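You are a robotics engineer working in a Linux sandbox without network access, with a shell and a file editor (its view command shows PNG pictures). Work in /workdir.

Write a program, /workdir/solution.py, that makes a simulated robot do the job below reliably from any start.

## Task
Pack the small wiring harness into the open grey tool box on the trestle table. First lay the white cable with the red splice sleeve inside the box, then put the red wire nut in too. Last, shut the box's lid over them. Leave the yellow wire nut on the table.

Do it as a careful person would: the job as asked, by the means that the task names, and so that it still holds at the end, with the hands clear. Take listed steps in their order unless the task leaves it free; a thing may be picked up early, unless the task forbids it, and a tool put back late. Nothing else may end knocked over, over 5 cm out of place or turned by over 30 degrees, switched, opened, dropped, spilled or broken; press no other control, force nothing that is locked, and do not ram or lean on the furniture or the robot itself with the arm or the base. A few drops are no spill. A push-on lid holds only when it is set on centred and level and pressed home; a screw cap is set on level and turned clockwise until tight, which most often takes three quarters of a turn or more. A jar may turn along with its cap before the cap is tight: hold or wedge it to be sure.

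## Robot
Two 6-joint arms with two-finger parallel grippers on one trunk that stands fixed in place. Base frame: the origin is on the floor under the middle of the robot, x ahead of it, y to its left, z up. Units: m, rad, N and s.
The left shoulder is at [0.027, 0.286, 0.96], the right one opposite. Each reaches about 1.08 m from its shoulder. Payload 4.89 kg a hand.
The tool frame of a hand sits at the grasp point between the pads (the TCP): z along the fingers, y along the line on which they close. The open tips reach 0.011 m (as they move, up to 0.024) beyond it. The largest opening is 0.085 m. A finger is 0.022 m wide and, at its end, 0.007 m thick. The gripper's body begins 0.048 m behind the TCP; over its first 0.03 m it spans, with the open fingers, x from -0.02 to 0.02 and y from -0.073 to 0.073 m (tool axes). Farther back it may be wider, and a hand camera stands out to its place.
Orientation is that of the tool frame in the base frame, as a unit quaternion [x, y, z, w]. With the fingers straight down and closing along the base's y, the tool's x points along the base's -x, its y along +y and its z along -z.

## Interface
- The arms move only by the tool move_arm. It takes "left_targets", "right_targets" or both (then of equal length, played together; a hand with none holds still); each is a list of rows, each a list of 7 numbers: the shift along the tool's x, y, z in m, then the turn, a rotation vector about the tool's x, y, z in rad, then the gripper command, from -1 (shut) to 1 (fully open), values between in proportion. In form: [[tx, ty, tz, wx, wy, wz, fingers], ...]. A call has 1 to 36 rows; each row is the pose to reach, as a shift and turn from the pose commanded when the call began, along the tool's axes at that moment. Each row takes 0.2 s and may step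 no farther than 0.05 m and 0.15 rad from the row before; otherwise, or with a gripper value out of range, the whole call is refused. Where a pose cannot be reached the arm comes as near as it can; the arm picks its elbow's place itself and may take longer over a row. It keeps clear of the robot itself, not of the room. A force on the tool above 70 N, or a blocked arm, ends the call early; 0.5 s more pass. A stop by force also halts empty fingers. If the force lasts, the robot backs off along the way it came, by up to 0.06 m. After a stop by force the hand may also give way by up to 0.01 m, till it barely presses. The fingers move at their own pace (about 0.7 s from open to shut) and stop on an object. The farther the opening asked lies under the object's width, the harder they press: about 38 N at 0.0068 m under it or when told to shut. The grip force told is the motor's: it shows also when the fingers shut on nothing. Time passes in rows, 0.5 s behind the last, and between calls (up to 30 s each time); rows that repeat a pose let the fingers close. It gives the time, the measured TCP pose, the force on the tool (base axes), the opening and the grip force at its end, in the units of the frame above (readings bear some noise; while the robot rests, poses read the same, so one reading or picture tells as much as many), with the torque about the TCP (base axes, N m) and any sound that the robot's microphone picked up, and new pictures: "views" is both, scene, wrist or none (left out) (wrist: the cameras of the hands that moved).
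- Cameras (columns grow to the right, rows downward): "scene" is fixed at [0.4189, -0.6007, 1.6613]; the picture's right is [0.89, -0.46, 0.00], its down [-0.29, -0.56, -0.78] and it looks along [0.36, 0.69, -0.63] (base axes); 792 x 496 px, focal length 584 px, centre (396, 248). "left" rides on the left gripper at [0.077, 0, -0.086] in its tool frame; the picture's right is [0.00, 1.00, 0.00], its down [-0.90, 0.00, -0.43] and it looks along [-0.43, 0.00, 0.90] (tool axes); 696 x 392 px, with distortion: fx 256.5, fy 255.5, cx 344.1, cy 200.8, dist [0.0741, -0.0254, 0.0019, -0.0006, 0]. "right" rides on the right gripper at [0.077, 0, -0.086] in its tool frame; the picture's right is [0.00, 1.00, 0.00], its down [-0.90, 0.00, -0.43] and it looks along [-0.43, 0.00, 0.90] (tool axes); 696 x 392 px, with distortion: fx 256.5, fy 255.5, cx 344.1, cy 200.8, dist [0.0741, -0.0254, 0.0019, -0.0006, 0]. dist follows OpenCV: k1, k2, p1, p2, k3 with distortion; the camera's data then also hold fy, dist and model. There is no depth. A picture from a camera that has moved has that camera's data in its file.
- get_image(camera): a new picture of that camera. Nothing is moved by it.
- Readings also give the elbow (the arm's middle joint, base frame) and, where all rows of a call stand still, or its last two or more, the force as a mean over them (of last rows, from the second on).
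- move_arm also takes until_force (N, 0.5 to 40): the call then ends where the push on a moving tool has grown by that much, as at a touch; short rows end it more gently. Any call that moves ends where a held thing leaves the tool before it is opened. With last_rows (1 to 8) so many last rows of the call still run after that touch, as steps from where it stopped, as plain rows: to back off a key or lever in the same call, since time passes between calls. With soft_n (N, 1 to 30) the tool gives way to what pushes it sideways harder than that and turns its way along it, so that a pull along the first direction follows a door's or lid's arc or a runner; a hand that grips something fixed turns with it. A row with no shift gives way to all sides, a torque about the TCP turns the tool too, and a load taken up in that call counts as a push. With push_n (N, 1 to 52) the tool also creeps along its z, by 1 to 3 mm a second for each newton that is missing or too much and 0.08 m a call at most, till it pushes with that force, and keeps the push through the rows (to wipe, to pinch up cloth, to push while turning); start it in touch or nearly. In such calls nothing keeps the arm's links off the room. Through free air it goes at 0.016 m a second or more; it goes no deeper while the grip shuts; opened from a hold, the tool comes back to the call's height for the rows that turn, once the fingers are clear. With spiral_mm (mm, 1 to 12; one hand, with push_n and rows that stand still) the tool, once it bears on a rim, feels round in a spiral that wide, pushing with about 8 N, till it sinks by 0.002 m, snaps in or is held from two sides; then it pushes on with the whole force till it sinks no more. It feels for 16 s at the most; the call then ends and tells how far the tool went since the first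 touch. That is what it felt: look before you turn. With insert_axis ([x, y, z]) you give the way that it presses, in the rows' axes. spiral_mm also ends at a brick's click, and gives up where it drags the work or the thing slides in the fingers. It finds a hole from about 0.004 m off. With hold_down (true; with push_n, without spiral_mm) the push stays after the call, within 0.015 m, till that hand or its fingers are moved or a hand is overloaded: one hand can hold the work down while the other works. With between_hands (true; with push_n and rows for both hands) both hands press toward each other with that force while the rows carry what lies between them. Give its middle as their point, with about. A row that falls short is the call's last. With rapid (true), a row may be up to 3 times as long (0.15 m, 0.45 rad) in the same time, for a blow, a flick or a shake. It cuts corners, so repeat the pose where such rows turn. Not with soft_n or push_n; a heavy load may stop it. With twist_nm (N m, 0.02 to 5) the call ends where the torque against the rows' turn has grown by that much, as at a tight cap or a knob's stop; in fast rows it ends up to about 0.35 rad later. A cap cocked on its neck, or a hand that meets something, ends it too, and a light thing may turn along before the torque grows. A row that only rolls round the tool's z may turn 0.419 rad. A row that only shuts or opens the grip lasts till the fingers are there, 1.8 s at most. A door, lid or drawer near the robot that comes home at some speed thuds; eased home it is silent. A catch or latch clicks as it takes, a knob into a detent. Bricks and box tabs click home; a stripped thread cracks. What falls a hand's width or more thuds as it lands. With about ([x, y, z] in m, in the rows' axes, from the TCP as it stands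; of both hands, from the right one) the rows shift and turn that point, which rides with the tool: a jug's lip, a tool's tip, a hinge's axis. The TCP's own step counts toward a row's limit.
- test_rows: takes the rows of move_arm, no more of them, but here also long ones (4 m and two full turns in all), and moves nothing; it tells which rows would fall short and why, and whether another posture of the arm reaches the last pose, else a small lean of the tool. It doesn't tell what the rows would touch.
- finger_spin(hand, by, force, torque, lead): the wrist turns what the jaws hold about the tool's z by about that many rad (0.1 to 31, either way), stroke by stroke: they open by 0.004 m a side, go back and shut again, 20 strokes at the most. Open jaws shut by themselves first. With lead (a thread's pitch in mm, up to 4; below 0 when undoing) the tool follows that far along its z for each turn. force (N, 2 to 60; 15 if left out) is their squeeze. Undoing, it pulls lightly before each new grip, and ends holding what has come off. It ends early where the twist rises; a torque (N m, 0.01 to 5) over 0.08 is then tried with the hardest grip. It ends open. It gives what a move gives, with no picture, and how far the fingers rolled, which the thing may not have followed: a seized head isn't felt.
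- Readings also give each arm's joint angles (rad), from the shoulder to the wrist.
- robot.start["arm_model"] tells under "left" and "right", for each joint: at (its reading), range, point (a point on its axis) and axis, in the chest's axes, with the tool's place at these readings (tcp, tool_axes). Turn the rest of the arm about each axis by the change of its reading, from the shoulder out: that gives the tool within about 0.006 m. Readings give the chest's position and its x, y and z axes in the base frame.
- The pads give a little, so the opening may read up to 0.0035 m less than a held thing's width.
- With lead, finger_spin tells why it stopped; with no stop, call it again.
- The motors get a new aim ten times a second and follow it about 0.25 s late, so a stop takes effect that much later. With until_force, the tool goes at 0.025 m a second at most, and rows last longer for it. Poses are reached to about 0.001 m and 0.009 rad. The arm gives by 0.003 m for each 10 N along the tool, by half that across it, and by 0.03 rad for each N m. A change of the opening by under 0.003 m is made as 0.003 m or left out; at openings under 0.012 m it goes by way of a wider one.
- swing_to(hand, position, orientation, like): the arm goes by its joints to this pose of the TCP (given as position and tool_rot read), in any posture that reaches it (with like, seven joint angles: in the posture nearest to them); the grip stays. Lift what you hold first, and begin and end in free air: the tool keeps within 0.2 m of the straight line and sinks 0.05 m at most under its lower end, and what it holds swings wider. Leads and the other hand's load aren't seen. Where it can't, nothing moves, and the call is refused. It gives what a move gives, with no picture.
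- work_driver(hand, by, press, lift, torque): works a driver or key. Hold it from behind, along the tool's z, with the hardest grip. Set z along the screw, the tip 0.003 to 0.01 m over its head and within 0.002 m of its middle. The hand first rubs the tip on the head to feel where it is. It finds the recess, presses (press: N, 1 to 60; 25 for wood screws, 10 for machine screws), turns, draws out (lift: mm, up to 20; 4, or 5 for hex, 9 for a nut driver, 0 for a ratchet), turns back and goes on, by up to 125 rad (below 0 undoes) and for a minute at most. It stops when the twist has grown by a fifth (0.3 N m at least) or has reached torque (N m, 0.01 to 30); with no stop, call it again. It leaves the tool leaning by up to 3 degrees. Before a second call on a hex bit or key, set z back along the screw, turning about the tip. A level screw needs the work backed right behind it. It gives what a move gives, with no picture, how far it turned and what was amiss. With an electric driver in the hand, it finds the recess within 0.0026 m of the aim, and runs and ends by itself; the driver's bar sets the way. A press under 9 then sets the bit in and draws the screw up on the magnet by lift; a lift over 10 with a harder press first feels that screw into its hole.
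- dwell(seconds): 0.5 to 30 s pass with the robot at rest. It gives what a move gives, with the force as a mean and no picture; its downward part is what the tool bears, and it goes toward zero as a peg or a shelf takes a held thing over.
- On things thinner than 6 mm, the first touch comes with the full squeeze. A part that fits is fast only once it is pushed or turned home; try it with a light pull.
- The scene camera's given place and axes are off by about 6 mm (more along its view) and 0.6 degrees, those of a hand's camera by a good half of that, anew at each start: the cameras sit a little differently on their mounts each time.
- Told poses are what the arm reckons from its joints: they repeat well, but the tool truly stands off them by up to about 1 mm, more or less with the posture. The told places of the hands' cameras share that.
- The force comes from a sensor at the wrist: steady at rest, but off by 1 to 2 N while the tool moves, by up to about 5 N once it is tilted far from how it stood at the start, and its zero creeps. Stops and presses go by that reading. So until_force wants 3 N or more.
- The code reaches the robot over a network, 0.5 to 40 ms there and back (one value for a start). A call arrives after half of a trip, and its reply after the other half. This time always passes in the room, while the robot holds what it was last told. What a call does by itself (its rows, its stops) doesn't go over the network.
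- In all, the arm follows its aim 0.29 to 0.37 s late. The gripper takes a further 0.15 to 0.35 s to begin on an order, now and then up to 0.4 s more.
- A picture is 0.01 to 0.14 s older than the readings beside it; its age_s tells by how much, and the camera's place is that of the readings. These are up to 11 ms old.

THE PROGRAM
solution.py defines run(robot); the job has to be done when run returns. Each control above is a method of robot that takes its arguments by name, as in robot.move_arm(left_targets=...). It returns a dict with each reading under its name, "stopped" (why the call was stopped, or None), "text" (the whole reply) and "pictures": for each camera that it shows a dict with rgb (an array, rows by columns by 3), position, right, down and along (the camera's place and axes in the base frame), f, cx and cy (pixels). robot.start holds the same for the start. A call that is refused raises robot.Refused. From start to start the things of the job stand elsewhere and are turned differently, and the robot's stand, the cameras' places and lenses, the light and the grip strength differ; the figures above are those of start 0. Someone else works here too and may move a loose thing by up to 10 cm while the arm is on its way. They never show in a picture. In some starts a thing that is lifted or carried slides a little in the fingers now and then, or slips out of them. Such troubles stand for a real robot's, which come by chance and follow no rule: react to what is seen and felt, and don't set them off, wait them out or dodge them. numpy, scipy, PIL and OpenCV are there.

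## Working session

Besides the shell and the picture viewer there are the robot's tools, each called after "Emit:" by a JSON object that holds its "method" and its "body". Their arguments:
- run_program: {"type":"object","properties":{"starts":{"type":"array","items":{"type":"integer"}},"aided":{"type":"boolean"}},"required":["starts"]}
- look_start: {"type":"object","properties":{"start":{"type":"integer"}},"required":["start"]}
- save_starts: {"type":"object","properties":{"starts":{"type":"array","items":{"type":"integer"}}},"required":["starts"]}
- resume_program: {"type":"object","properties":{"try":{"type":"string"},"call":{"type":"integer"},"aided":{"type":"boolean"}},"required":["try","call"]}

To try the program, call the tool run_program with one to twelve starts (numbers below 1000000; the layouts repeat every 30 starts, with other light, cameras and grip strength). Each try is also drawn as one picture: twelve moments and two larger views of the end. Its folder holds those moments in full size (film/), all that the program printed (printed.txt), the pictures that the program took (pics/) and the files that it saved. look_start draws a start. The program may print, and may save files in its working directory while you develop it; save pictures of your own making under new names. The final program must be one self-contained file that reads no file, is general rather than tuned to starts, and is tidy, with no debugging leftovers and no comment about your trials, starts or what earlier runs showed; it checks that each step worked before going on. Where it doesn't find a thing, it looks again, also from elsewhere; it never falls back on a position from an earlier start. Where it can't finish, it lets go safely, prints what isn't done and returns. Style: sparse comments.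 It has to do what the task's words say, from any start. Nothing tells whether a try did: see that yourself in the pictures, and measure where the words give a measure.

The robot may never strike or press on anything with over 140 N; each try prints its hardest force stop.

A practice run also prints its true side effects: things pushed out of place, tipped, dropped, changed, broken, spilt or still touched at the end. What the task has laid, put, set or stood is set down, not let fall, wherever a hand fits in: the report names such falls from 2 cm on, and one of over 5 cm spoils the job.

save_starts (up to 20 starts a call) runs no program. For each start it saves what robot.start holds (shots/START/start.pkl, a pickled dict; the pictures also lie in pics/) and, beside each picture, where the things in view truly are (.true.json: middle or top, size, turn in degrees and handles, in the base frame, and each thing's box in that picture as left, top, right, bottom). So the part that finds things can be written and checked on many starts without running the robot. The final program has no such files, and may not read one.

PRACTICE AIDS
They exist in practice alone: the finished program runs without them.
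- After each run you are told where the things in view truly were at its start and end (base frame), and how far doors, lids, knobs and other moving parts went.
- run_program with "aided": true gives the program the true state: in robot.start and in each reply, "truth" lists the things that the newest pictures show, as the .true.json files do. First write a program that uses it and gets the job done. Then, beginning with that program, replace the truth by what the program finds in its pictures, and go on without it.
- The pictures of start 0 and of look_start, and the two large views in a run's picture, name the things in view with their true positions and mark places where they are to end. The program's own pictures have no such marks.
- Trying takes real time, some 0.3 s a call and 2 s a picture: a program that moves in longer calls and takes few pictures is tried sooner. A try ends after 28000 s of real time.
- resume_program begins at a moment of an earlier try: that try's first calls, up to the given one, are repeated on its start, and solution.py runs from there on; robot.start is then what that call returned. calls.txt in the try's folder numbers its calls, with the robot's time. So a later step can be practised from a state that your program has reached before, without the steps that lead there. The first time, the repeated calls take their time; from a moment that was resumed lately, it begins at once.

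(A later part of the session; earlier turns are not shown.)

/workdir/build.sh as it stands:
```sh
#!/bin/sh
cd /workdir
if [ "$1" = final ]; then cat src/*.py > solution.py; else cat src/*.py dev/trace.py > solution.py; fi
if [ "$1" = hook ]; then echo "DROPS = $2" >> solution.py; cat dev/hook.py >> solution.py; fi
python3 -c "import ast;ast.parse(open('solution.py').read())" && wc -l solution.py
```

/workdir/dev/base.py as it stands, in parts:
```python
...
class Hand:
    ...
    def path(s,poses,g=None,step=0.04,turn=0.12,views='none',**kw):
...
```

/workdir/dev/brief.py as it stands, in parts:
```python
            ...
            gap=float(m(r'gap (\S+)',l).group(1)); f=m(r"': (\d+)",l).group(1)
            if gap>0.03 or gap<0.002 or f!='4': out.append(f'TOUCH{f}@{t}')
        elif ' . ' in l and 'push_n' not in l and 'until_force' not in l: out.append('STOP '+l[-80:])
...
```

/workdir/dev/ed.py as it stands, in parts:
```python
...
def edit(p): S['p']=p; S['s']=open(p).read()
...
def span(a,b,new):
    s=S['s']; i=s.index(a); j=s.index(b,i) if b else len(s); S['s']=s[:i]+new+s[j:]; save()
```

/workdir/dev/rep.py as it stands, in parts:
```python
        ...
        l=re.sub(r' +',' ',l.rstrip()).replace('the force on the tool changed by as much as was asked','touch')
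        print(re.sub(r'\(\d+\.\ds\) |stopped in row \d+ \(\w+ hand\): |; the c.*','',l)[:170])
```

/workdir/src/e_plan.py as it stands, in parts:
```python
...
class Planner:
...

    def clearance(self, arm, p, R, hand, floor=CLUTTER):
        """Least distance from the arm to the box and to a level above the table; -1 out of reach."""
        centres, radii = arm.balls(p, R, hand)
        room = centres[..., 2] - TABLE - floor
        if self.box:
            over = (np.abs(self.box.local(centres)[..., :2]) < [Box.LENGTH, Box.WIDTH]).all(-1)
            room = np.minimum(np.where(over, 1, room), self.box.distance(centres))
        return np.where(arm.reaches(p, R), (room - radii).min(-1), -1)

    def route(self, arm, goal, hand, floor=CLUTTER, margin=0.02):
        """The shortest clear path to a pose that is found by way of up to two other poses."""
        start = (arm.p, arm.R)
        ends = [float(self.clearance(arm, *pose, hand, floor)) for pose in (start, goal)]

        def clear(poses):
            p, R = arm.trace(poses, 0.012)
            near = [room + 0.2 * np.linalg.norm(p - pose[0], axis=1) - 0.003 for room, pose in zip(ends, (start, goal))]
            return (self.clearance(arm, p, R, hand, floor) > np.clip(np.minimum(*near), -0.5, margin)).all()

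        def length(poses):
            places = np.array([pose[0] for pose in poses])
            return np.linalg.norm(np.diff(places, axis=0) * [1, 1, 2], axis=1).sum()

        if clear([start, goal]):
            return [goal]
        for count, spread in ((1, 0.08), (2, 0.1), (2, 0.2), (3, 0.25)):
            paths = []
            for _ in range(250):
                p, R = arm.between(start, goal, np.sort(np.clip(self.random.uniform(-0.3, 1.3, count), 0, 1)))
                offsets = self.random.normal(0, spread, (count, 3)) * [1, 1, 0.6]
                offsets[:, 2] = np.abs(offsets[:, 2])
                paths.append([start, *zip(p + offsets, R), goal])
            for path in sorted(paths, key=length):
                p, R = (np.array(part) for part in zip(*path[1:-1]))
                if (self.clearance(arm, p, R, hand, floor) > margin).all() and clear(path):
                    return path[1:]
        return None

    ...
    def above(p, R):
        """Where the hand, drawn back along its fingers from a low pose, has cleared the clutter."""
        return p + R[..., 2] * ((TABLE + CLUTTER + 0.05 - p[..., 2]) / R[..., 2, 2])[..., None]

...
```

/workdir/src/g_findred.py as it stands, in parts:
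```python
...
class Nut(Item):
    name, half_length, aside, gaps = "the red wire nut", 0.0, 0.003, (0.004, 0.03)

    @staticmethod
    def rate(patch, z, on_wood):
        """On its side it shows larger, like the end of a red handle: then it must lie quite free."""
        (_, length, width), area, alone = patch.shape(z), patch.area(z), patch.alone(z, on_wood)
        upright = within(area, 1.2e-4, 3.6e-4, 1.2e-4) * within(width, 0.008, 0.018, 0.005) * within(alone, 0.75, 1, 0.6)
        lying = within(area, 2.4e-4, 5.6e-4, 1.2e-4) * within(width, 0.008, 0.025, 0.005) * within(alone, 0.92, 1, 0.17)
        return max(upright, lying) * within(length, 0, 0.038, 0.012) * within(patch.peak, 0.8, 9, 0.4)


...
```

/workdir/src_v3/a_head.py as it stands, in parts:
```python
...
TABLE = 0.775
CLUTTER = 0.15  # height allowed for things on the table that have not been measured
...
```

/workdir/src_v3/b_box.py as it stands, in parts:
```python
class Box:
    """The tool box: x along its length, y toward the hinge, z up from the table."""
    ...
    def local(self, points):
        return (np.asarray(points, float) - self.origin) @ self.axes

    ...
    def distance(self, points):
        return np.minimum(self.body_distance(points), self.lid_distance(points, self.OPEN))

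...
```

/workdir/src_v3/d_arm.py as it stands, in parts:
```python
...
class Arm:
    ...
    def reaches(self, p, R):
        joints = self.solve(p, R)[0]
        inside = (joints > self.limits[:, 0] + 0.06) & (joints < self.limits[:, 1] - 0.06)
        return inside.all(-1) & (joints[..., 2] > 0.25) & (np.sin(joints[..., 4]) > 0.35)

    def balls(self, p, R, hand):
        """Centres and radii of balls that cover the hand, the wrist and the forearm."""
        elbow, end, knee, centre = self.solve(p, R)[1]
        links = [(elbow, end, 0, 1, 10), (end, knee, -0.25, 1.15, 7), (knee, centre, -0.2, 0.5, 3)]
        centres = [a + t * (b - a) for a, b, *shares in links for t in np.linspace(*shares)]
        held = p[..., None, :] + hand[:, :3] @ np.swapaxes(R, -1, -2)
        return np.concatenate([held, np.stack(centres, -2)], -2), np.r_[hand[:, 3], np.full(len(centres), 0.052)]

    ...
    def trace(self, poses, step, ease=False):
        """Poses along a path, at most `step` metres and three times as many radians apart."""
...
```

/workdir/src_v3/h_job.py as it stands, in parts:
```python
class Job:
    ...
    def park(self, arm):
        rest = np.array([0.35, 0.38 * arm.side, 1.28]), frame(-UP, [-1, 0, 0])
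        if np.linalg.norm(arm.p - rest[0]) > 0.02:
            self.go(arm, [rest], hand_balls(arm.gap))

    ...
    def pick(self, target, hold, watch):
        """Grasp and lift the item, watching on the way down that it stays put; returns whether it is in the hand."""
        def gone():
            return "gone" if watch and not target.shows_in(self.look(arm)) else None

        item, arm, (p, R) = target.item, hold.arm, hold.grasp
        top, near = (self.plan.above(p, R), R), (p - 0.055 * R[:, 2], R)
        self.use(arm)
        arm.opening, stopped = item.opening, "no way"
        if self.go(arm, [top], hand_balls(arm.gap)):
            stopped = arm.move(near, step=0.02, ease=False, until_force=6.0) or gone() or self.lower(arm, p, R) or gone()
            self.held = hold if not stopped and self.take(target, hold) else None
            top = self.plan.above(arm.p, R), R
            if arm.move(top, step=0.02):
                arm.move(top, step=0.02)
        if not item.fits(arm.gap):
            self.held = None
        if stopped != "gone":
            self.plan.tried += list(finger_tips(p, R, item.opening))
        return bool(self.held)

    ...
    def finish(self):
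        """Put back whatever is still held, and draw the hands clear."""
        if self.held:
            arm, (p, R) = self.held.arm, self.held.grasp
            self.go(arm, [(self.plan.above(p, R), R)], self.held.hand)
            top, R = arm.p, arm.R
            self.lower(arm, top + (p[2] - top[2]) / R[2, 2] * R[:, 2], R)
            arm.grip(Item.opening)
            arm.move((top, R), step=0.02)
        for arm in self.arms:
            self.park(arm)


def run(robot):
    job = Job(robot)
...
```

```bash
cd /workdir; python3 - <<'E'
import sys; sys.path.insert(0,'dev'); from ed import *
edit('dev/brief.py')
rep("""if gap>0.03 or gap<0.002 or f!='4': out""","""if gap>0.03 or gap<0.002 or f!='4' or 'row 9' not in l and 'row 8' not in l and 'row 7' not in l: out""")
E
./build.sh
```

```text
1371 solution.py
```

Emit:
{"method": "run_program", "body": {"starts": [281,311,298,241,242,243,244,245], "aided": false}}

```text
start 281: the program ran to its end; ended at 398 s after 131 calls; force stops 0; side effects: plumber box was pushed out of place; picture: runs/030_start281/film.png
truly, at the start (base frame, m): sleeved cable splice middle [0.696, 0.166, 0.78], turned -104.0 degrees; tool box middle [0.69, -0.15, 0.836], turned -90.0 degrees; wire nut middle [0.942, 0.12, 0.788], turned 63.0 degrees; tool box lid middle [0.865, -0.15, 0.992], turned to 105.0 degrees (shut 0.0, open 105.0)
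truly, at the end (base frame, m): tool box middle [0.668, -0.439, 0.837], turned -94.0 degrees; wire nut middle [0.692, -0.192, 0.788], turned -70.0 degrees; tool box lid middle [0.667, -0.439, 0.942], turned to -0.0 degrees (shut 0.0, open 105.0)
truly, parts that move: tool box lid turns from 0 (shut) to 105 (open) degrees: 105 at the start, 0 to 105 on the way, -0 at the end; screw gun chuck turns from 0 (shut) to 360 (open) degrees: -0 at the start, -0 to -0 on the way, -0 at the end; screw gun direction switch slides from 0 (shut) to 8 (open) mm: 0 at the start, 0 to 0 on the way, 0 at the end; screw gun trigger slides from 0 (shut) to 8 (open) mm: -0 at the start, -0 to -0 on the way, -0 at the end; pack five release button turns from 0 (shut) to 12 (open) degrees: -0 at the start, -0 to -0 on the way, -0 at the end; second cleat screw slides from 0 (shut) to 10 (open) mm: 0 at the start, 0 to 0 on the way, 0 at the end; first cleat screw slides from 0 (shut) to 10 (open) mm: 0 at the start, 0 to 0 on the way, 0 at the end; third cleat screw slides from 0 (shut) to 16 (open) mm: -0 at the start, -0 to -0 on the way, -0 at the end
Not done: shut the lid (the lid could not be shut)

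start 311: the program ran to its end; ended at 218 s after 87 calls; force stops 0; side effects: plumber box was pushed out of place; picture: runs/030_start311/film.png
truly, at the start (base frame, m): sleeved cable splice middle [0.696, 0.166, 0.78], turned -104.0 degrees; tool box middle [0.69, -0.15, 0.836], turned -90.0 degrees; wire nut middle [0.942, 0.12, 0.788], turned 63.0 degrees; tool box lid middle [0.865, -0.15, 0.992], turned to 105.0 degrees (shut 0.0, open 105.0)
truly, at the end (base frame, m): sleeved cable splice middle [0.653, -0.168, 0.784], turned -120.0 degrees; tool box middle [0.654, -0.218, 0.836], turned -88.0 degrees; wire nut middle [0.663, -0.304, 0.792], turned -64.0 degrees; tool box lid middle [0.653, -0.218, 0.942], turned to -0.0 degrees (shut 0.0, open 105.0)
truly, parts that move: tool box lid turns from 0 (shut) to 105 (open) degrees: 105 at the start, -0 to 105 on the way, -0 at the end; screw gun chuck turns from 0 (shut) to 360 (open) degrees: -0 at the start, -0 to -0 on the way, -0 at the end; screw gun direction switch slides from 0 (shut) to 8 (open) mm: 0 at the start, 0 to 0 on the way, 0 at the end; screw gun trigger slides from 0 (shut) to 8 (open) mm: -0 at the start, -0 to -0 on the way, -0 at the end; pack five release button turns from 0 (shut) to 12 (open) degrees: -0 at the start, -0 to -0 on the way, -0 at the end; third cleat screw slides from 0 (shut) to 16 (open) mm: -0 at the start, -0 to -0 on the way, -0 at the end; second cleat screw slides from 0 (shut) to 10 (open) mm: 0 at the start, 0 to 0 on the way, 0 at the end; first cleat screw slides from 0 (shut) to 10 (open) mm: 0 at the start, 0 to 0 on the way, 0 at the end

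start 298: the program ran to its end; ended at 214 s after 83 calls; force stops 0; side effects: none; picture: runs/030_start298/film.png
truly, at the start (base frame, m): sleeved cable splice middle [0.723, 0.295, 0.78], turned 169.0 degrees; tool box middle [0.674, -0.117, 0.836], turned 89.0 degrees; wire nut middle [0.945, 0.13, 0.788], turned -49.0 degrees; tool box lid middle [0.499, -0.114, 0.992], turned to 105.0 degrees (shut 0.0, open 105.0)
truly, at the end (base frame, m): sleeved cable splice middle [0.655, -0.043, 0.784], turned 119.0 degrees; tool box middle [0.674, -0.117, 0.836], turned 89.0 degrees; wire nut middle [0.636, -0.145, 0.792], turned -147.0 degrees; tool box lid middle [0.675, -0.117, 0.942], turned to -0.0 degrees (shut 0.0, open 105.0)
truly, parts that move: tool box lid turns from 0 (shut) to 105 (open) degrees: 105 at the start, -0 to 105 on the way, -0 at the end; screw gun chuck turns from 0 (shut) to 360 (open) degrees: -0 at the start, -0 to -0 on the way, -0 at the end; screw gun direction switch slides from 0 (shut) to 8 (open) mm: 0 at the start, 0 to 0 on the way, 0 at the end; screw gun trigger slides from 0 (shut) to 8 (open) mm: -0 at the start, -0 to -0 on the way, -0 at the end; second cleat screw slides from 0 (shut) to 10 (open) mm: 0 at the start, 0 to 0 on the way, 0 at the end; third cleat screw slides from 0 (shut) to 16 (open) mm: -0 at the start, -0 to -0 on the way, -0 at the end; table charger switch turns from 0 (shut) to 52 (open) degrees: -0 at the start, -0 to -0 on the way, -0 at the end; first cleat screw slides from 0 (shut) to 10 (open) mm: 0 at the start, 0 to 0 on the way, 0 at the end

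start 241: the program ran to its end; ended at 219 s after 83 calls; force stops 0; side effects: none; picture: runs/030_start241/film.png
truly, at the start (base frame, m): sleeved cable splice middle [0.665, 0.39, 0.78], turned 48.0 degrees; tool box middle [0.69, -0.1, 0.836], turned -90.0 degrees; wire nut middle [0.982, 0.312, 0.788], turned -93.0 degrees; tool box lid middle [0.865, -0.1, 0.992], turned to 105.0 degrees (shut 0.0, open 105.0)
truly, at the end (base frame, m): sleeved cable splice middle [0.69, -0.049, 0.784], turned 90.0 degrees; tool box middle [0.69, -0.1, 0.836], turned -90.0 degrees; wire nut middle [0.72, -0.174, 0.792], turned -149.0 degrees; tool box lid middle [0.689, -0.1, 0.942], turned to -0.0 degrees (shut 0.0, open 105.0)
truly, parts that move: tool box lid turns from 0 (shut) to 105 (open) degrees: 105 at the start, -0 to 105 on the way, -0 at the end; screw gun chuck turns from 0 (shut) to 360 (open) degrees: -0 at the start, -0 to -0 on the way, -0 at the end; third cleat screw slides from 0 (shut) to 16 (open) mm: -0 at the start, -0 to -0 on the way, -0 at the end; second cleat screw slides from 0 (shut) to 10 (open) mm: 0 at the start, 0 to 0 on the way, 0 at the end; screw gun direction switch slides from 0 (shut) to 8 (open) mm: 0 at the start, 0 to 0 on the way, 0 at the end; screw gun trigger slides from 0 (shut) to 8 (open) mm: -0 at the start, -0 to -0 on the way, -0 at the end; first cleat screw slides from 0 (shut) to 10 (open) mm: 0 at the start, 0 to 0 on the way, 0 at the end; table charger switch turns from 0 (shut) to 52 (open) degrees: -0 at the start, -0 to -0 on the way, -0 at the end

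start 242: the program ran to its end; ended at 257 s after 103 calls; force stops 0; side effects: none; picture: runs/030_start242/film.png
truly, at the start (base frame, m): sleeved cable splice middle [0.71, 0.304, 0.78], turned -104.0 degrees; tool box middle [0.733, -0.158, 0.836], turned 84.0 degrees; wire nut middle [1.045, 0.362, 0.788], turned 39.0 degrees; tool box lid middle [0.559, -0.139, 0.992], turned to 105.0 degrees (shut 0.0, open 105.0)
truly, at the end (base frame, m): sleeved cable splice middle [0.719, -0.129, 0.784], turned 53.0 degrees; tool box middle [0.733, -0.158, 0.836], turned 84.0 degrees; wire nut middle [0.722, -0.183, 0.792], turned -31.0 degrees; tool box lid middle [0.734, -0.158, 0.942], turned to -0.0 degrees (shut 0.0, open 105.0)
truly, parts that move: tool box lid turns from 0 (shut) to 105 (open) degrees: 105 at the start, 0 to 105 on the way, -0 at the end; screw gun chuck turns from 0 (shut) to 360 (open) degrees: -0 at the start, -0 to -0 on the way, -0 at the end; screw gun direction switch slides from 0 (shut) to 8 (open) mm: 0 at the start, 0 to 0 on the way, 0 at the end; screw gun trigger slides from 0 (shut) to 8 (open) mm: -0 at the start, -0 to -0 on the way, -0 at the end; first cleat screw slides from 0 (shut) to 10 (open) mm: 0 at the start, 0 to 0 on the way, 0 at the end; third cleat screw slides from 0 (shut) to 16 (open) mm: -0 at the start, -0 to -0 on the way, -0 at the end; second cleat screw slides from 0 (shut) to 10 (open) mm: 0 at the start, 0 to 0 on the way, 0 at the end; table charger switch turns from 0 (shut) to 52 (open) degrees: -0 at the start, -0 to -0 on the way, -0 at the end

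start 243: the program ran to its end; ended at 249 s after 101 calls; force stops 0; side effects: none; picture: runs/030_start243/film.png
truly, at the start (base frame, m): sleeved cable splice middle [0.758, 0.26, 0.78], turned 152.0 degrees; tool box middle [0.74, -0.2, 0.836], turned -90.0 degrees; wire nut middle [0.884, 0.238, 0.788], turned -138.0 degrees; tool box lid middle [0.915, -0.2, 0.992], turned to 105.0 degrees (shut 0.0, open 105.0)
truly, at the end (base frame, m): sleeved cable splice middle [0.742, -0.124, 0.784], turned -121.0 degrees; tool box middle [0.739, -0.2, 0.836], turned -90.0 degrees; wire nut middle [0.756, -0.224, 0.792], turned 156.0 degrees; tool box lid middle [0.738, -0.2, 0.942], turned to -0.0 degrees (shut 0.0, open 105.0)
truly, parts that move: tool box lid turns from 0 (shut) to 105 (open) degrees: 105 at the start, -0 to 105 on the way, -0 at the end; screw gun chuck turns from 0 (shut) to 360 (open) degrees: -0 at the start, -0 to -0 on the way, -0 at the end; screw gun direction switch slides from 0 (shut) to 8 (open) mm: 0 at the start, 0 to 0 on the way, 0 at the end; screw gun trigger slides from 0 (shut) to 8 (open) mm: -0 at the start, -0 to -0 on the way, -0 at the end; third cleat screw slides from 0 (shut) to 16 (open) mm: -0 at the start, -0 to -0 on the way, -0 at the end; pack five release button turns from 0 (shut) to 12 (open) degrees: -0 at the start, -0 to -0 on the way, -0 at the end; second cleat screw slides from 0 (shut) to 10 (open) mm: 0 at the start, 0 to 0 on the way, 0 at the end; first cleat screw slides from 0 (shut) to 10 (open) mm: 0 at the start, 0 to 0 on the way, 0 at the end

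start 244: the program ran to its end; ended at 276 s after 108 calls; force stops 0; side effects: none; picture: runs/030_start244/film.png
truly, at the start (base frame, m): sleeved cable splice middle [0.792, 0.269, 0.78], turned 124.0 degrees; tool box middle [0.74, -0.1, 0.836], turned -90.0 degrees; wire nut middle [0.88, 0.221, 0.788], turned 137.0 degrees; tool box lid middle [0.915, -0.1, 0.992], turned to 105.0 degrees (shut 0.0, open 105.0)
truly, at the end (base frame, m): sleeved cable splice middle [0.738, -0.049, 0.784], turned 105.0 degrees; tool box middle [0.739, -0.1, 0.836], turned -90.0 degrees; wire nut middle [0.769, -0.2, 0.792], turned 101.0 degrees; tool box lid middle [0.738, -0.1, 0.942], turned to -0.0 degrees (shut 0.0, open 105.0)
truly, parts that move: tool box lid turns from 0 (shut) to 105 (open) degrees: 105 at the start, -0 to 105 on the way, -0 at the end; screw gun chuck turns from 0 (shut) to 360 (open) degrees: -0 at the start, -0 to -0 on the way, -0 at the end; screw gun direction switch slides from 0 (shut) to 8 (open) mm: 0 at the start, 0 to 0 on the way, 0 at the end; screw gun trigger slides from 0 (shut) to 8 (open) mm: -0 at the start, -0 to -0 on the way, -0 at the end; pack five release button turns from 0 (shut) to 12 (open) degrees: -0 at the start, -0 to -0 on the way, -0 at the end; third cleat screw slides from 0 (shut) to 16 (open) mm: -0 at the start, -0 to -0 on the way, -0 at the end; second cleat screw slides from 0 (shut) to 10 (open) mm: 0 at the start, 0 to 0 on the way, 0 at the end; first cleat screw slides from 0 (shut) to 10 (open) mm: 0 at the start, 0 to 0 on the way, 0 at the end

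start 245: the program ran to its end; ended at 211 s after 82 calls; force stops 0; side effects: none; picture: runs/030_start245/film.png
truly, at the start (base frame, m): sleeved cable splice middle [0.703, 0.284, 0.78], turned 98.0 degrees; tool box middle [0.701, -0.197, 0.836], turned -86.0 degrees; wire nut middle [0.832, 0.144, 0.788], turned -82.0 degrees; tool box lid middle [0.875, -0.186, 0.992], turned to 105.0 degrees (shut 0.0, open 105.0)
truly, at the end (base frame, m): sleeved cable splice middle [0.691, -0.145, 0.784], turned 63.0 degrees; tool box middle [0.7, -0.197, 0.836], turned -86.0 degrees; wire nut middle [0.698, -0.27, 0.792], turned -88.0 degrees; tool box lid middle [0.699, -0.197, 0.942], turned to -0.0 degrees (shut 0.0, open 105.0)
truly, parts that move: tool box lid turns from 0 (shut) to 105 (open) degrees: 105 at the start, -0 to 105 on the way, -0 at the end; screw gun chuck turns from 0 (shut) to 360 (open) degrees: -0 at the start, -0 to -0 on the way, -0 at the end; screw gun direction switch slides from 0 (shut) to 8 (open) mm: 0 at the start, 0 to 0 on the way, 0 at the end; screw gun trigger slides from 0 (shut) to 8 (open) mm: -0 at the start, -0 to -0 on the way, -0 at the end; second cleat screw slides from 0 (shut) to 10 (open) mm: 0 at the start, 0 to 0 on the way, 0 at the end; third cleat screw slides from 0 (shut) to 16 (open) mm: -0 at the start, -0 to -0 on the way, -0 at the end; first cleat screw slides from 0 (shut) to 10 (open) mm: 0 at the start, 0 to 0 on the way, 0 at the end; pack six release button turns from 0 (shut) to 12 (open) degrees: -0 at the start, -0 to -0 on the way, -0 at the end
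```

```bash
cd /workdir; python3 dev/brief.py 030
```

```text
030_start241 box L C l5 g12 set | L N l12 g24 set | click shut 
030_start242 box L C l24 GONE@66 L L C l25 r- g12 set | L N l26 r- g16 set | click shut 
030_start243 box L C l2 GONE@58 L L C l2 g12 set | L N l13 g16 set | click shut 
030_start244 box L C l1 g12 SLIP@78z0.97 thud nogo L L C l1 g12 set | L N l7 g16 set | click shut 
030_start245 box L C l2 g12 set | L N l6 g16 set | click shut 
030_start281 box L C l1 g12 set | L N l20 g16 TOUCH6@160 click TOUCH12@162 NOSET TOUCH6@167 TOUCH12@168 NOSET TOUCH6@172 TOUCH12@174 NOSET TOUCH6@183 TOUCH12@185 NOSET TOUCH6@195 set | Not done: shut the lid (the lid could not be shut)
030_start298 box L C l10 g12 set | L N l23 g16 set | click shut 
030_start311 box L C l1 g12 set | L N l24 g24 STOP ow 9: joint 3 at its end (1 is at the shoulder); short by 0.011 m and 0.0 rad)'] BOXMOVED set | click shut 
```

```bash
cd /workdir; for s in 281 311; do awk -F'[][]' '$2>115 && $2<170' runs/030_start$s/log.txt | sed -E 's/ +/ /g; s/stopped in row/row/; s/the red wire nut//; s/\(..?\..s\)//' | cut -c1-330; echo; done; ls runs/030_start311/film; sed -n 62,76p runs/030_start311/calls.txt | cut -c1-200
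```

```text
[ 122.7] measure   [0.942 0.1191 0.7809] r 1.00 yaw 65 ground 0.775 miss 0.6 pts 5634
[ 122.7] handling  left [0.9427 0.1219 0.8038] z [ 0.11 -0.12 -0.99] y [ 0.08 0.99 -0.11] cost 20.8
[ 137.8] shows_in  True
[ 142.8] shows_in  True
[ 142.8] way_out  [16. 0. 0.]
[ 145.3] grip 0 -> 0.0156 [0.9437 0.1218 0.8039]
[ 152.9] pick  True left gap 0.0156
[ 158.6] box_moved  False [ 0.6897 -0.1478] 270.8
[ 160.9] . left {'until_force': 6.0} [ 0.6845 -0.1786 0.9806] F [-0.1 2.8 0.2] gap 0.0152 row 1 (left hand): the force on the tool changed by as much as was asked; the c []
[ 160.9] !! heard: click
[ 162.2] . left {'until_force': 12.0} [ 0.684 -0.1785 0.9802] F [1. 2.3 0.4] gap 0.0152 row 1 (left hand): the force on the tool changed by as much as was asked; the c []
[ 163.3] set_down  False local [0.0504 0.0004 0.0341] z [ 0.04 -0.11 -0.99] y [ 0.93 0.36 -0. ] cost 2.3
[ 164.6] box_moved  False [ 0.6897 -0.1478] 270.8
[ 167.0] . left {'until_force': 6.0} [ 0.6834 -0.2045 0.9786] F [0.1 1.1 0. ] gap 0.0152 row 1 (left hand): the force on the tool changed by as much as was asked; the c []
[ 168.2] . left {'until_force': 12.0} [ 0.6837 -0.2045 0.9785] F [ 0.2 0.3 -0.1] gap 0.0152 row 1 (left hand): the force on the tool changed by as much as was asked; the c []
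[ 169.1] set_down  False local [0.0754 0.0004 0.0341] z [ 0.04 -0.11 -0.99] y [ 0.93 0.36 -0. ] cost 2.3

[ 118.3] measure   [0.9422 0.1198 0.783 ] r 1.00 yaw 62 ground 0.775 miss 0.4 pts 4902
[ 118.3] handling  left [0.9421 0.1221 0.804 ] z [ 0.09 -0.14 -0.99] y [ 0.11 0.99 -0.13] cost 24.1
[ 131.4] shows_in  True
[ 136.0] shows_in  True
[ 136.0] way_out  [16. 0. 0.]
[ 138.6] grip 0 -> 0.0237 [0.9422 0.1223 0.8047]
[ 146.0] . left {} [0.9431 0.1448 0.9616] F [ 0.3 0.3 -0.6] gap 0.0141 None ['left hand out of reach, approached as far as the arm can: row 9 (row 9: joint 3 at its end (1 is at the shoulder); short by 0.011 m and 0.0 rad)']
[ 146.0] pick  True left gap 0.0141
[ 151.3] box_moved  True [ 0.6561 -0.2176] 272.3
[ 154.5] box_moved  False [ 0.6561 -0.2176] 272.3
[ 165.1] . left {'until_force': 4.0} [ 0.6589 -0.2893 0.81 ] F [-0.1 0.6 0.1] gap 0.0141 row 8 (left hand): the force on the tool changed by as much as was asked; the c []
[ 167.1] grip 0.036 -> 0.0365 [ 0.6589 -0.2893 0.81 ]

00_0s.png
01_19s.png
02_35s.png
03_56s.png
04_74s.png
05_93s.png
06_104s.png
07_126s.png
08_151s.png
09_163s.png
10_181s.png
11_218s.png
62 141.2 s move_arm
63 143.6 s move_arm
64 146.0 s move_arm
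65 151.3 s move_arm
66 151.3 s get_image
67 151.3 s get_image
68 154.5 s move_arm
69 154.5 s get_image
70 154.5 s get_image
71 162.9 s move_arm
72 165.1 s move_arm
73 167.1 s move_arm
74 170.2 s move_arm
75 170.2 s get_image
76 177.2 s move_arm
```

View /workdir/runs/030_start311/film.png

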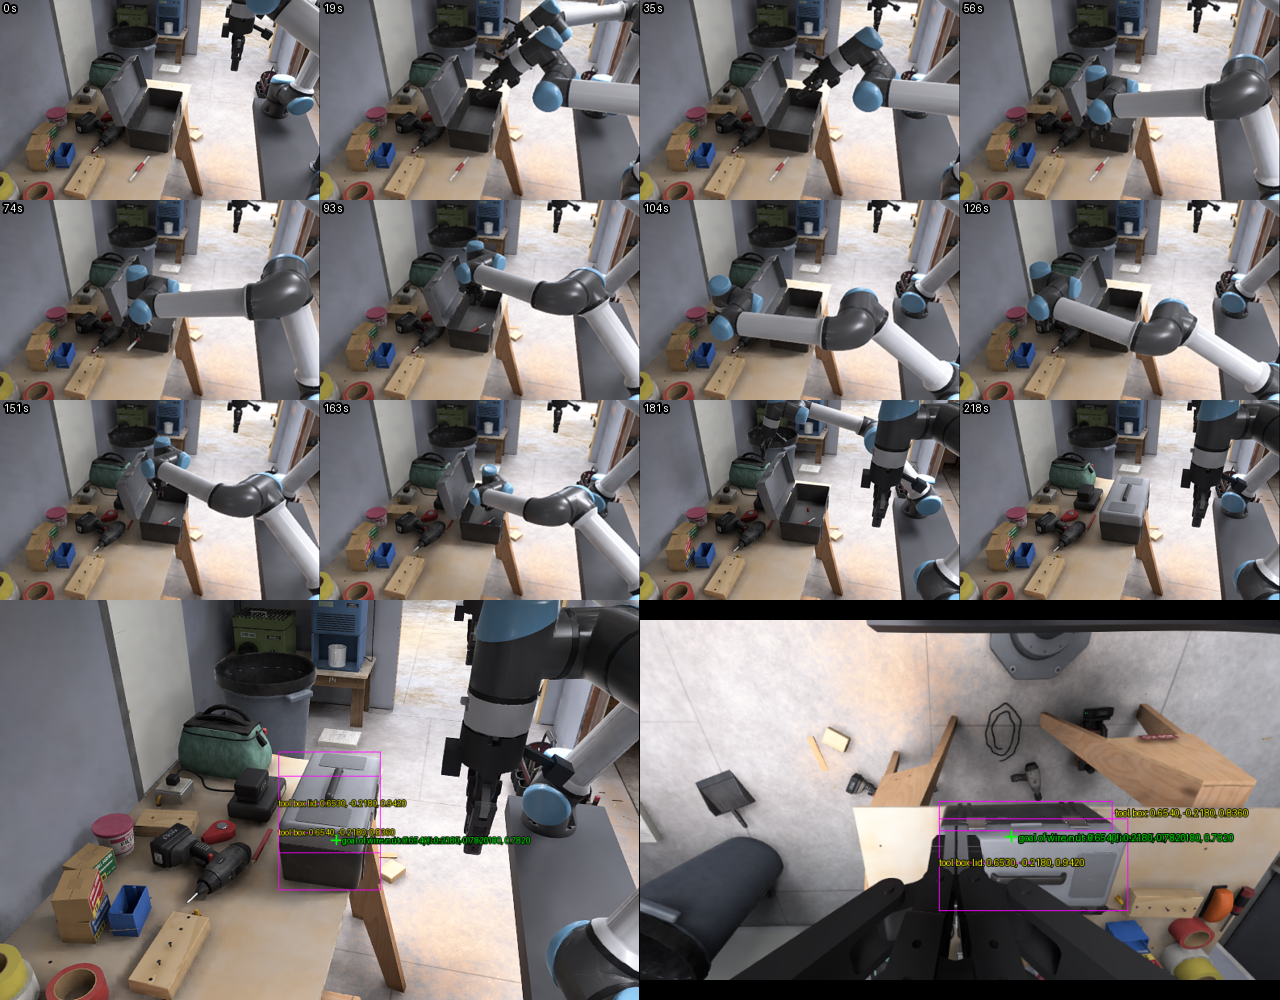

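```bash
cd /workdir; grep -n "floor" src/e_plan.py src/h_job.py | cut -c1-150; python3 - <<'E'
import sys; sys.path.insert(0,'dev'); from ed import *
edit('src/e_plan.py')
span("    def clearance(","        def length(poses):",'''    def leeway(self, arm, p, R, hand):
        """Least distances from the arm to the level of the table's clutter, and to the box."""
        centres, radii = arm.balls(p, R, hand)
        over = (np.abs(self.box.local(centres)[..., :2]) < [Box.LENGTH, Box.WIDTH]).all(-1)
        distances = np.where(over, 1, centres[..., 2] - TABLE - CLUTTER), self.box.distance(centres)
        return np.stack([(distance - radii).min(-1) for distance in distances], -1)

    def clearance(self, arm, p, R, hand):
        return np.where(arm.reaches(p, R), self.leeway(arm, p, R, hand).min(-1), -1)

    def route(self, arm, goal, hand, margin=0.02):
        """The shortest clear path to a pose that is found by way of up to three other poses."""
        start = (arm.p, arm.R)
        ends = [self.leeway(arm, *pose, hand) - 0.003 for pose in (start, goal)]

        def clear(poses):
            p, R = arm.trace(poses, 0.012)
            gone, left = (np.linalg.norm(p - pose[0], axis=1, keepdims=True) for pose in (start, goal))
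            needed = np.minimum(margin, np.minimum(ends[0] + 0.2 * gone, ends[1] + 0.2 * left))
            return (self.leeway(arm, p, R, hand) > needed).all() and (arm.reaches(p, R) | (gone[:, 0] < 0.04)).all()

''')
rep("self.clearance(arm, p, R, hand, floor) > margin","self.clearance(arm, p, R, hand) > margin")
edit('src/h_job.py')
rep("""            top = self.plan.above(arm.p, R), R
            if arm.move""","""            if arm.move""")
rep("""        for arm in self.arms:
            self.park(arm)


def run""","""        for arm in self.arms if self.plan.box else ():
            self.park(arm)


def run""")
E
grep -n "floor" src/e_plan.py | cut -c1-150; sed -n 1,60p src/e_plan.py | tail -32
```

```text
src/e_plan.py:18:    def clearance(self, arm, p, R, hand, floor=CLUTTER):
src/e_plan.py:21:        room = centres[..., 2] - TABLE - floor
src/e_plan.py:27:    def route(self, arm, goal, hand, floor=CLUTTER, margin=0.02):
src/e_plan.py:30:        ends = [float(self.clearance(arm, *pose, hand, floor)) for pose in (start, goal)]
src/e_plan.py:35:            return (self.clearance(arm, p, R, hand, floor) > np.clip(np.minimum(*near), -0.5, margin)).all()
src/e_plan.py:52:                if (self.clearance(arm, p, R, hand, floor) > margin).all() and clear(path):
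src/h_job.py:154:        return self.vacated if relay else (self.plan.box.floor(), self.packed)
        """The shortest clear path to a pose that is found by way of up to three other poses."""
        start = (arm.p, arm.R)
        ends = [self.leeway(arm, *pose, hand) - 0.003 for pose in (start, goal)]

        def clear(poses):
            p, R = arm.trace(poses, 0.012)
            gone, left = (np.linalg.norm(p - pose[0], axis=1, keepdims=True) for pose in (start, goal))
            needed = np.minimum(margin, np.minimum(ends[0] + 0.2 * gone, ends[1] + 0.2 * left))
            return (self.leeway(arm, p, R, hand) > needed).all() and (arm.reaches(p, R) | (gone[:, 0] < 0.04)).all()

        def length(poses):
            places = np.array([pose[0] for pose in poses])
            return np.linalg.norm(np.diff(places, axis=0) * [1, 1, 2], axis=1).sum()

        if clear([start, goal]):
            return [goal]
        for count, spread in ((1, 0.08), (2, 0.1), (2, 0.2), (3, 0.25)):
            paths = []
            for _ in range(250):
                p, R = arm.between(start, goal, np.sort(np.clip(self.random.uniform(-0.3, 1.3, count), 0, 1)))
                offsets = self.random.normal(0, spread, (count, 3)) * [1, 1, 0.6]
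                offsets[:, 2] = np.abs(offsets[:, 2])
                paths.append([start, *zip(p + offsets, R), goal])
            for path in sorted(paths, key=length):
                p, R = (np.array(part) for part in zip(*path[1:-1]))
                if (self.clearance(arm, p, R, hand) > margin).all() and clear(path):
                    return path[1:]
        return None

    def viewpoints(self, arm, target, hand, higher=0.0):
        """Poses from which the hand's camera looks down on a target, the best first."""
        height, slant, bearing, roll, raised = grid(
```

```bash
cd /workdir; ./build.sh
```

```text
1372 solution.py
```

Emit:
{"method": "run_program", "body": {"starts": [281,341,246,247,249,250,252,253], "aided": false}}

```text
start 281: the program ran to its end; ended at 230 s after 85 calls; force stops 0; side effects: none; picture: runs/031_start281/film.png
truly, at the start (base frame, m): sleeved cable splice middle [0.696, 0.166, 0.78], turned -104.0 degrees; tool box middle [0.69, -0.15, 0.836], turned -90.0 degrees; wire nut middle [0.942, 0.12, 0.788], turned 63.0 degrees; tool box lid middle [0.865, -0.15, 0.992], turned to 105.0 degrees (shut 0.0, open 105.0)
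truly, at the end (base frame, m): sleeved cable splice middle [0.688, -0.1, 0.784], turned -120.0 degrees; tool box middle [0.689, -0.15, 0.836], turned -90.0 degrees; wire nut middle [0.686, -0.216, 0.792], turned -67.0 degrees; tool box lid middle [0.688, -0.15, 0.942], turned to -0.0 degrees (shut 0.0, open 105.0)
truly, parts that move: tool box lid turns from 0 (shut) to 105 (open) degrees: 105 at the start, 0 to 105 on the way, -0 at the end; screw gun chuck turns from 0 (shut) to 360 (open) degrees: -0 at the start, -0 to -0 on the way, -0 at the end; screw gun direction switch slides from 0 (shut) to 8 (open) mm: 0 at the start, 0 to 0 on the way, 0 at the end; screw gun trigger slides from 0 (shut) to 8 (open) mm: -0 at the start, -0 to -0 on the way, -0 at the end; pack five release button turns from 0 (shut) to 12 (open) degrees: -0 at the start, -0 to -0 on the way, -0 at the end; second cleat screw slides from 0 (shut) to 10 (open) mm: 0 at the start, 0 to 0 on the way, 0 at the end; first cleat screw slides from 0 (shut) to 10 (open) mm: 0 at the start, 0 to 0 on the way, 0 at the end; third cleat screw slides from 0 (shut) to 16 (open) mm: -0 at the start, -0 to -0 on the way, -0 at the end

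start 341: the program ran to its end; ended at 261 s after 101 calls; force stops 0; side effects: none; picture: runs/031_start341/film.png
truly, at the start (base frame, m): sleeved cable splice middle [0.696, 0.166, 0.78], turned -104.0 degrees; tool box middle [0.69, -0.15, 0.836], turned -90.0 degrees; wire nut middle [0.942, 0.12, 0.788], turned 63.0 degrees; tool box lid middle [0.865, -0.15, 0.992], turned to 105.0 degrees (shut 0.0, open 105.0)
truly, at the end (base frame, m): sleeved cable splice middle [0.69, -0.099, 0.784], turned -120.0 degrees; tool box middle [0.69, -0.15, 0.836], turned -90.0 degrees; wire nut middle [0.674, -0.247, 0.792], turned -19.0 degrees; tool box lid middle [0.689, -0.15, 0.942], turned to -0.0 degrees (shut 0.0, open 105.0)
truly, parts that move: tool box lid turns from 0 (shut) to 105 (open) degrees: 105 at the start, -0 to 105 on the way, -0 at the end; screw gun chuck turns from 0 (shut) to 360 (open) degrees: -0 at the start, -0 to -0 on the way, -0 at the end; screw gun direction switch slides from 0 (shut) to 8 (open) mm: 0 at the start, 0 to 0 on the way, 0 at the end; screw gun trigger slides from 0 (shut) to 8 (open) mm: -0 at the start, -0 to -0 on the way, -0 at the end; pack five release button turns from 0 (shut) to 12 (open) degrees: -0 at the start, -0 to -0 on the way, -0 at the end; third cleat screw slides from 0 (shut) to 16 (open) mm: -0 at the start, -0 to -0 on the way, -0 at the end; second cleat screw slides from 0 (shut) to 10 (open) mm: 0 at the start, 0 to 0 on the way, 0 at the end; first cleat screw slides from 0 (shut) to 10 (open) mm: 0 at the start, 0 to 0 on the way, 0 at the end

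start 246: the program ran to its end; ended at 212 s after 82 calls; force stops 0; side effects: none; picture: runs/031_start246/film.png
truly, at the start (base frame, m): sleeved cable splice middle [0.742, 0.322, 0.78], turned 12.0 degrees; tool box middle [0.69, -0.15, 0.836], turned -90.0 degrees; wire nut middle [0.996, 0.285, 0.788], turned -8.0 degrees; tool box lid middle [0.865, -0.15, 0.992], turned to 105.0 degrees (shut 0.0, open 105.0)
truly, at the end (base frame, m): sleeved cable splice middle [0.689, -0.102, 0.784], turned -61.0 degrees; tool box middle [0.69, -0.15, 0.836], turned -90.0 degrees; wire nut middle [0.688, -0.226, 0.792], turned -56.0 degrees; tool box lid middle [0.689, -0.15, 0.942], turned to -0.0 degrees (shut 0.0, open 105.0)
truly, parts that move: tool box lid turns from 0 (shut) to 105 (open) degrees: 105 at the start, -0 to 105 on the way, -0 at the end; screw gun chuck turns from 0 (shut) to 360 (open) degrees: -0 at the start, -0 to -0 on the way, -0 at the end; screw gun direction switch slides from 0 (shut) to 8 (open) mm: 0 at the start, 0 to 0 on the way, 0 at the end; screw gun trigger slides from 0 (shut) to 8 (open) mm: -0 at the start, -0 to -0 on the way, -0 at the end; third cleat screw slides from 0 (shut) to 16 (open) mm: -0 at the start, -0 to -0 on the way, -0 at the end; first cleat screw slides from 0 (shut) to 10 (open) mm: 0 at the start, 0 to 0 on the way, 0 at the end; second cleat screw slides from 0 (shut) to 10 (open) mm: 0 at the start, 0 to 0 on the way, 0 at the end; pack five release button turns from 0 (shut) to 12 (open) degrees: -0 at the start, -0 to -0 on the way, -0 at the end

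start 247: the program ran to its end; ended at 218 s after 82 calls; force stops 0; side effects: none; picture: runs/031_start247/film.png
truly, at the start (base frame, m): sleeved cable splice middle [0.686, 0.339, 0.78], turned 125.0 degrees; tool box middle [0.69, -0.15, 0.836], turned -90.0 degrees; wire nut middle [0.977, 0.232, 0.788], turned 70.0 degrees; tool box lid middle [0.865, -0.15, 0.992], turned to 105.0 degrees (shut 0.0, open 105.0)
truly, at the end (base frame, m): sleeved cable splice middle [0.689, -0.098, 0.784], turned 90.0 degrees; tool box middle [0.69, -0.15, 0.836], turned -90.0 degrees; wire nut middle [0.69, -0.224, 0.792], turned -5.0 degrees; tool box lid middle [0.689, -0.15, 0.942], turned to -0.0 degrees (shut 0.0, open 105.0)
truly, parts that move: tool box lid turns from 0 (shut) to 105 (open) degrees: 105 at the start, -0 to 105 on the way, -0 at the end; screw gun chuck turns from 0 (shut) to 360 (open) degrees: -0 at the start, -0 to -0 on the way, -0 at the end; screw gun direction switch slides from 0 (shut) to 8 (open) mm: 0 at the start, 0 to 0 on the way, 0 at the end; third cleat screw slides from 0 (shut) to 16 (open) mm: -0 at the start, -0 to -0 on the way, -0 at the end; screw gun trigger slides from 0 (shut) to 8 (open) mm: -0 at the start, -0 to -0 on the way, -0 at the end; second cleat screw slides from 0 (shut) to 10 (open) mm: 0 at the start, 0 to 0 on the way, 0 at the end; pack five release button turns from 0 (shut) to 12 (open) degrees: -0 at the start, -0 to -0 on the way, -0 at the end; first cleat screw slides from 0 (shut) to 10 (open) mm: 0 at the start, 0 to 0 on the way, 0 at the end

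start 249: the program ran to its end; ended at 255 s after 107 calls; force stops 0; side effects: none; picture: runs/031_start249/film.png
truly, at the start (base frame, m): sleeved cable splice middle [0.724, 0.197, 0.78], turned -93.0 degrees; tool box middle [0.708, -0.14, 0.836], turned 91.0 degrees; wire nut middle [0.835, 0.197, 0.788], turned 173.0 degrees; tool box lid middle [0.533, -0.145, 0.992], turned to 105.0 degrees (shut 0.0, open 105.0)
truly, at the end (base frame, m): sleeved cable splice middle [0.692, -0.217, 0.785], turned -119.0 degrees; tool box middle [0.708, -0.14, 0.836], turned 91.0 degrees; wire nut middle [0.688, -0.068, 0.792], turned -92.0 degrees; tool box lid middle [0.709, -0.14, 0.942], turned to -0.0 degrees (shut 0.0, open 105.0)
truly, parts that move: tool box lid turns from 0 (shut) to 105 (open) degrees: 105 at the start, -0 to 105 on the way, -0 at the end; screw gun chuck turns from 0 (shut) to 360 (open) degrees: -0 at the start, -0 to -0 on the way, -0 at the end; screw gun direction switch slides from 0 (shut) to 8 (open) mm: 0 at the start, 0 to 0 on the way, 0 at the end; screw gun trigger slides from 0 (shut) to 8 (open) mm: -0 at the start, -0 to -0 on the way, -0 at the end; pack five release button turns from 0 (shut) to 12 (open) degrees: -0 at the start, -0 to -0 on the way, -0 at the end; third cleat screw slides from 0 (shut) to 16 (open) mm: -0 at the start, -0 to -0 on the way, -0 at the end; second cleat screw slides from 0 (shut) to 10 (open) mm: 0 at the start, 0 to 0 on the way, 0 at the end; first cleat screw slides from 0 (shut) to 10 (open) mm: 0 at the start, 0 to 0 on the way, 0 at the end

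start 250: the program ran to its end; ended at 220 s after 83 calls; force stops 0; side effects: none; picture: runs/031_start250/film.png
truly, at the start (base frame, m): sleeved cable splice middle [0.683, 0.442, 0.78], turned 26.0 degrees; tool box middle [0.69, -0.1, 0.836], turned -90.0 degrees; wire nut middle [0.823, 0.177, 0.788], turned -147.0 degrees; tool box lid middle [0.865, -0.1, 0.992], turned to 105.0 degrees (shut 0.0, open 105.0)
truly, at the end (base frame, m): sleeved cable splice middle [0.693, -0.041, 0.784], turned -60.0 degrees; tool box middle [0.689, -0.1, 0.836], turned -90.0 degrees; wire nut middle [0.693, -0.165, 0.792], turned -149.0 degrees; tool box lid middle [0.688, -0.1, 0.942], turned to -0.0 degrees (shut 0.0, open 105.0)
truly, parts that move: tool box lid turns from 0 (shut) to 105 (open) degrees: 105 at the start, -0 to 105 on the way, -0 at the end; screw gun chuck turns from 0 (shut) to 360 (open) degrees: -0 at the start, -0 to -0 on the way, -0 at the end; first cleat screw slides from 0 (shut) to 10 (open) mm: 0 at the start, 0 to 0 on the way, 0 at the end; second cleat screw slides from 0 (shut) to 10 (open) mm: 0 at the start, 0 to 0 on the way, 0 at the end; third cleat screw slides from 0 (shut) to 16 (open) mm: -0 at the start, -0 to -0 on the way, -0 at the end; screw gun direction switch slides from 0 (shut) to 8 (open) mm: 0 at the start, 0 to 0 on the way, 0 at the end; screw gun trigger slides from 0 (shut) to 8 (open) mm: -0 at the start, -0 to -0 on the way, -0 at the end; table charger switch turns from 0 (shut) to 52 (open) degrees: -0 at the start, -0 to -0 on the way, -0 at the end

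start 252: the program ran to its end; ended at 224 s after 85 calls; force stops 0; side effects: none; picture: runs/031_start252/film.png
truly, at the start (base frame, m): sleeved cable splice middle [0.748, 0.293, 0.78], turned -68.0 degrees; tool box middle [0.69, -0.15, 0.836], turned -90.0 degrees; wire nut middle [0.968, 0.183, 0.788], turned 112.0 degrees; tool box lid middle [0.865, -0.15, 0.992], turned to 105.0 degrees (shut 0.0, open 105.0)
truly, at the end (base frame, m): sleeved cable splice middle [0.69, -0.1, 0.784], turned -105.0 degrees; tool box middle [0.689, -0.15, 0.836], turned -90.0 degrees; wire nut middle [0.691, -0.223, 0.792], turned 89.0 degrees; tool box lid middle [0.688, -0.15, 0.942], turned to -0.0 degrees (shut 0.0, open 105.0)
truly, parts that move: tool box lid turns from 0 (shut) to 105 (open) degrees: 105 at the start, -0 to 105 on the way, -0 at the end; screw gun chuck turns from 0 (shut) to 360 (open) degrees: -0 at the start, -0 to -0 on the way, -0 at the end; screw gun direction switch slides from 0 (shut) to 8 (open) mm: 0 at the start, 0 to 0 on the way, 0 at the end; screw gun trigger slides from 0 (shut) to 8 (open) mm: -0 at the start, -0 to -0 on the way, -0 at the end; third cleat screw slides from 0 (shut) to 16 (open) mm: -0 at the start, -0 to -0 on the way, -0 at the end; second cleat screw slides from 0 (shut) to 10 (open) mm: 0 at the start, 0 to 0 on the way, 0 at the end; first cleat screw slides from 0 (shut) to 10 (open) mm: 0 at the start, 0 to 0 on the way, 0 at the end; pack five release button turns from 0 (shut) to 12 (open) degrees: -0 at the start, -0 to -0 on the way, -0 at the end

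start 253: the program ran to its end; ended at 245 s after 106 calls; force stops 0; side effects: none; picture: runs/031_start253/film.png
truly, at the start (base frame, m): sleeved cable splice middle [0.735, 0.283, 0.78], turned -110.0 degrees; tool box middle [0.706, -0.188, 0.836], turned 86.0 degrees; wire nut middle [0.879, 0.079, 0.788], turned 116.0 degrees; tool box lid middle [0.532, -0.176, 0.992], turned to 105.0 degrees (shut 0.0, open 105.0)
truly, at the end (base frame, m): sleeved cable splice middle [0.694, -0.112, 0.784], turned -108.0 degrees; tool box middle [0.706, -0.188, 0.836], turned 86.0 degrees; wire nut middle [0.7, -0.217, 0.792], turned 125.0 degrees; tool box lid middle [0.707, -0.188, 0.942], turned to -0.0 degrees (shut 0.0, open 105.0)
truly, parts that move: tool box lid turns from 0 (shut) to 105 (open) degrees: 105 at the start, -0 to 105 on the way, -0 at the end; screw gun chuck turns from 0 (shut) to 360 (open) degrees: -0 at the start, -0 to -0 on the way, -0 at the end; screw gun direction switch slides from 0 (shut) to 8 (open) mm: 0 at the start, 0 to 0 on the way, 0 at the end; screw gun trigger slides from 0 (shut) to 8 (open) mm: -0 at the start, -0 to -0 on the way, -0 at the end; second cleat screw slides from 0 (shut) to 10 (open) mm: 0 at the start, 0 to 0 on the way, 0 at the end; third cleat screw slides from 0 (shut) to 16 (open) mm: -0 at the start, -0 to -0 on the way, -0 at the end; first cleat screw slides from 0 (shut) to 10 (open) mm: 0 at the start, 0 to 0 on the way, 0 at the end; pack five release button turns from 0 (shut) to 12 (open) degrees: -0 at the start, -0 to -0 on the way, -0 at the end
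```

```bash
cd /workdir; python3 dev/brief.py 031
```

```text
031_start246 box L C l2 g12 set | L N l10 g16 set | click shut 
031_start247 box L C l2 g12 set | L N l8 g23 set | click shut 
031_start249 box L C l12 g12 SLIP@75z0.98 thud nogo L L C l10 g10 set | L N l10 g16 set | click shut 
031_start250 box L C l2 g12 set | L N l6 g16 set | click shut 
031_start252 box L C l2 g12 set | L N l7 g16 set | click shut 
031_start253 box L C l16 g12 SLIP@75z0.98 thud nogo L C l13 g12 set | L N l17 g16 set | click shut 
031_start281 box L C l1 g12 set | L N l20 g16 set | click shut 
031_start341 box L C l1 g12 set | L N l29 r- GONE@131 L L N l16 g24 set | click shut 
```

```bash
cd /workdir; ls runs | tail -3; rm -rf src_v4; cp -r src src_v4; ./build.sh; diff <(cat src/*.py dev/trace.py) runs/031_start281/solution.py && echo same
```

```text
031_start253
031_start281
031_start341
1372 solution.py
same
```

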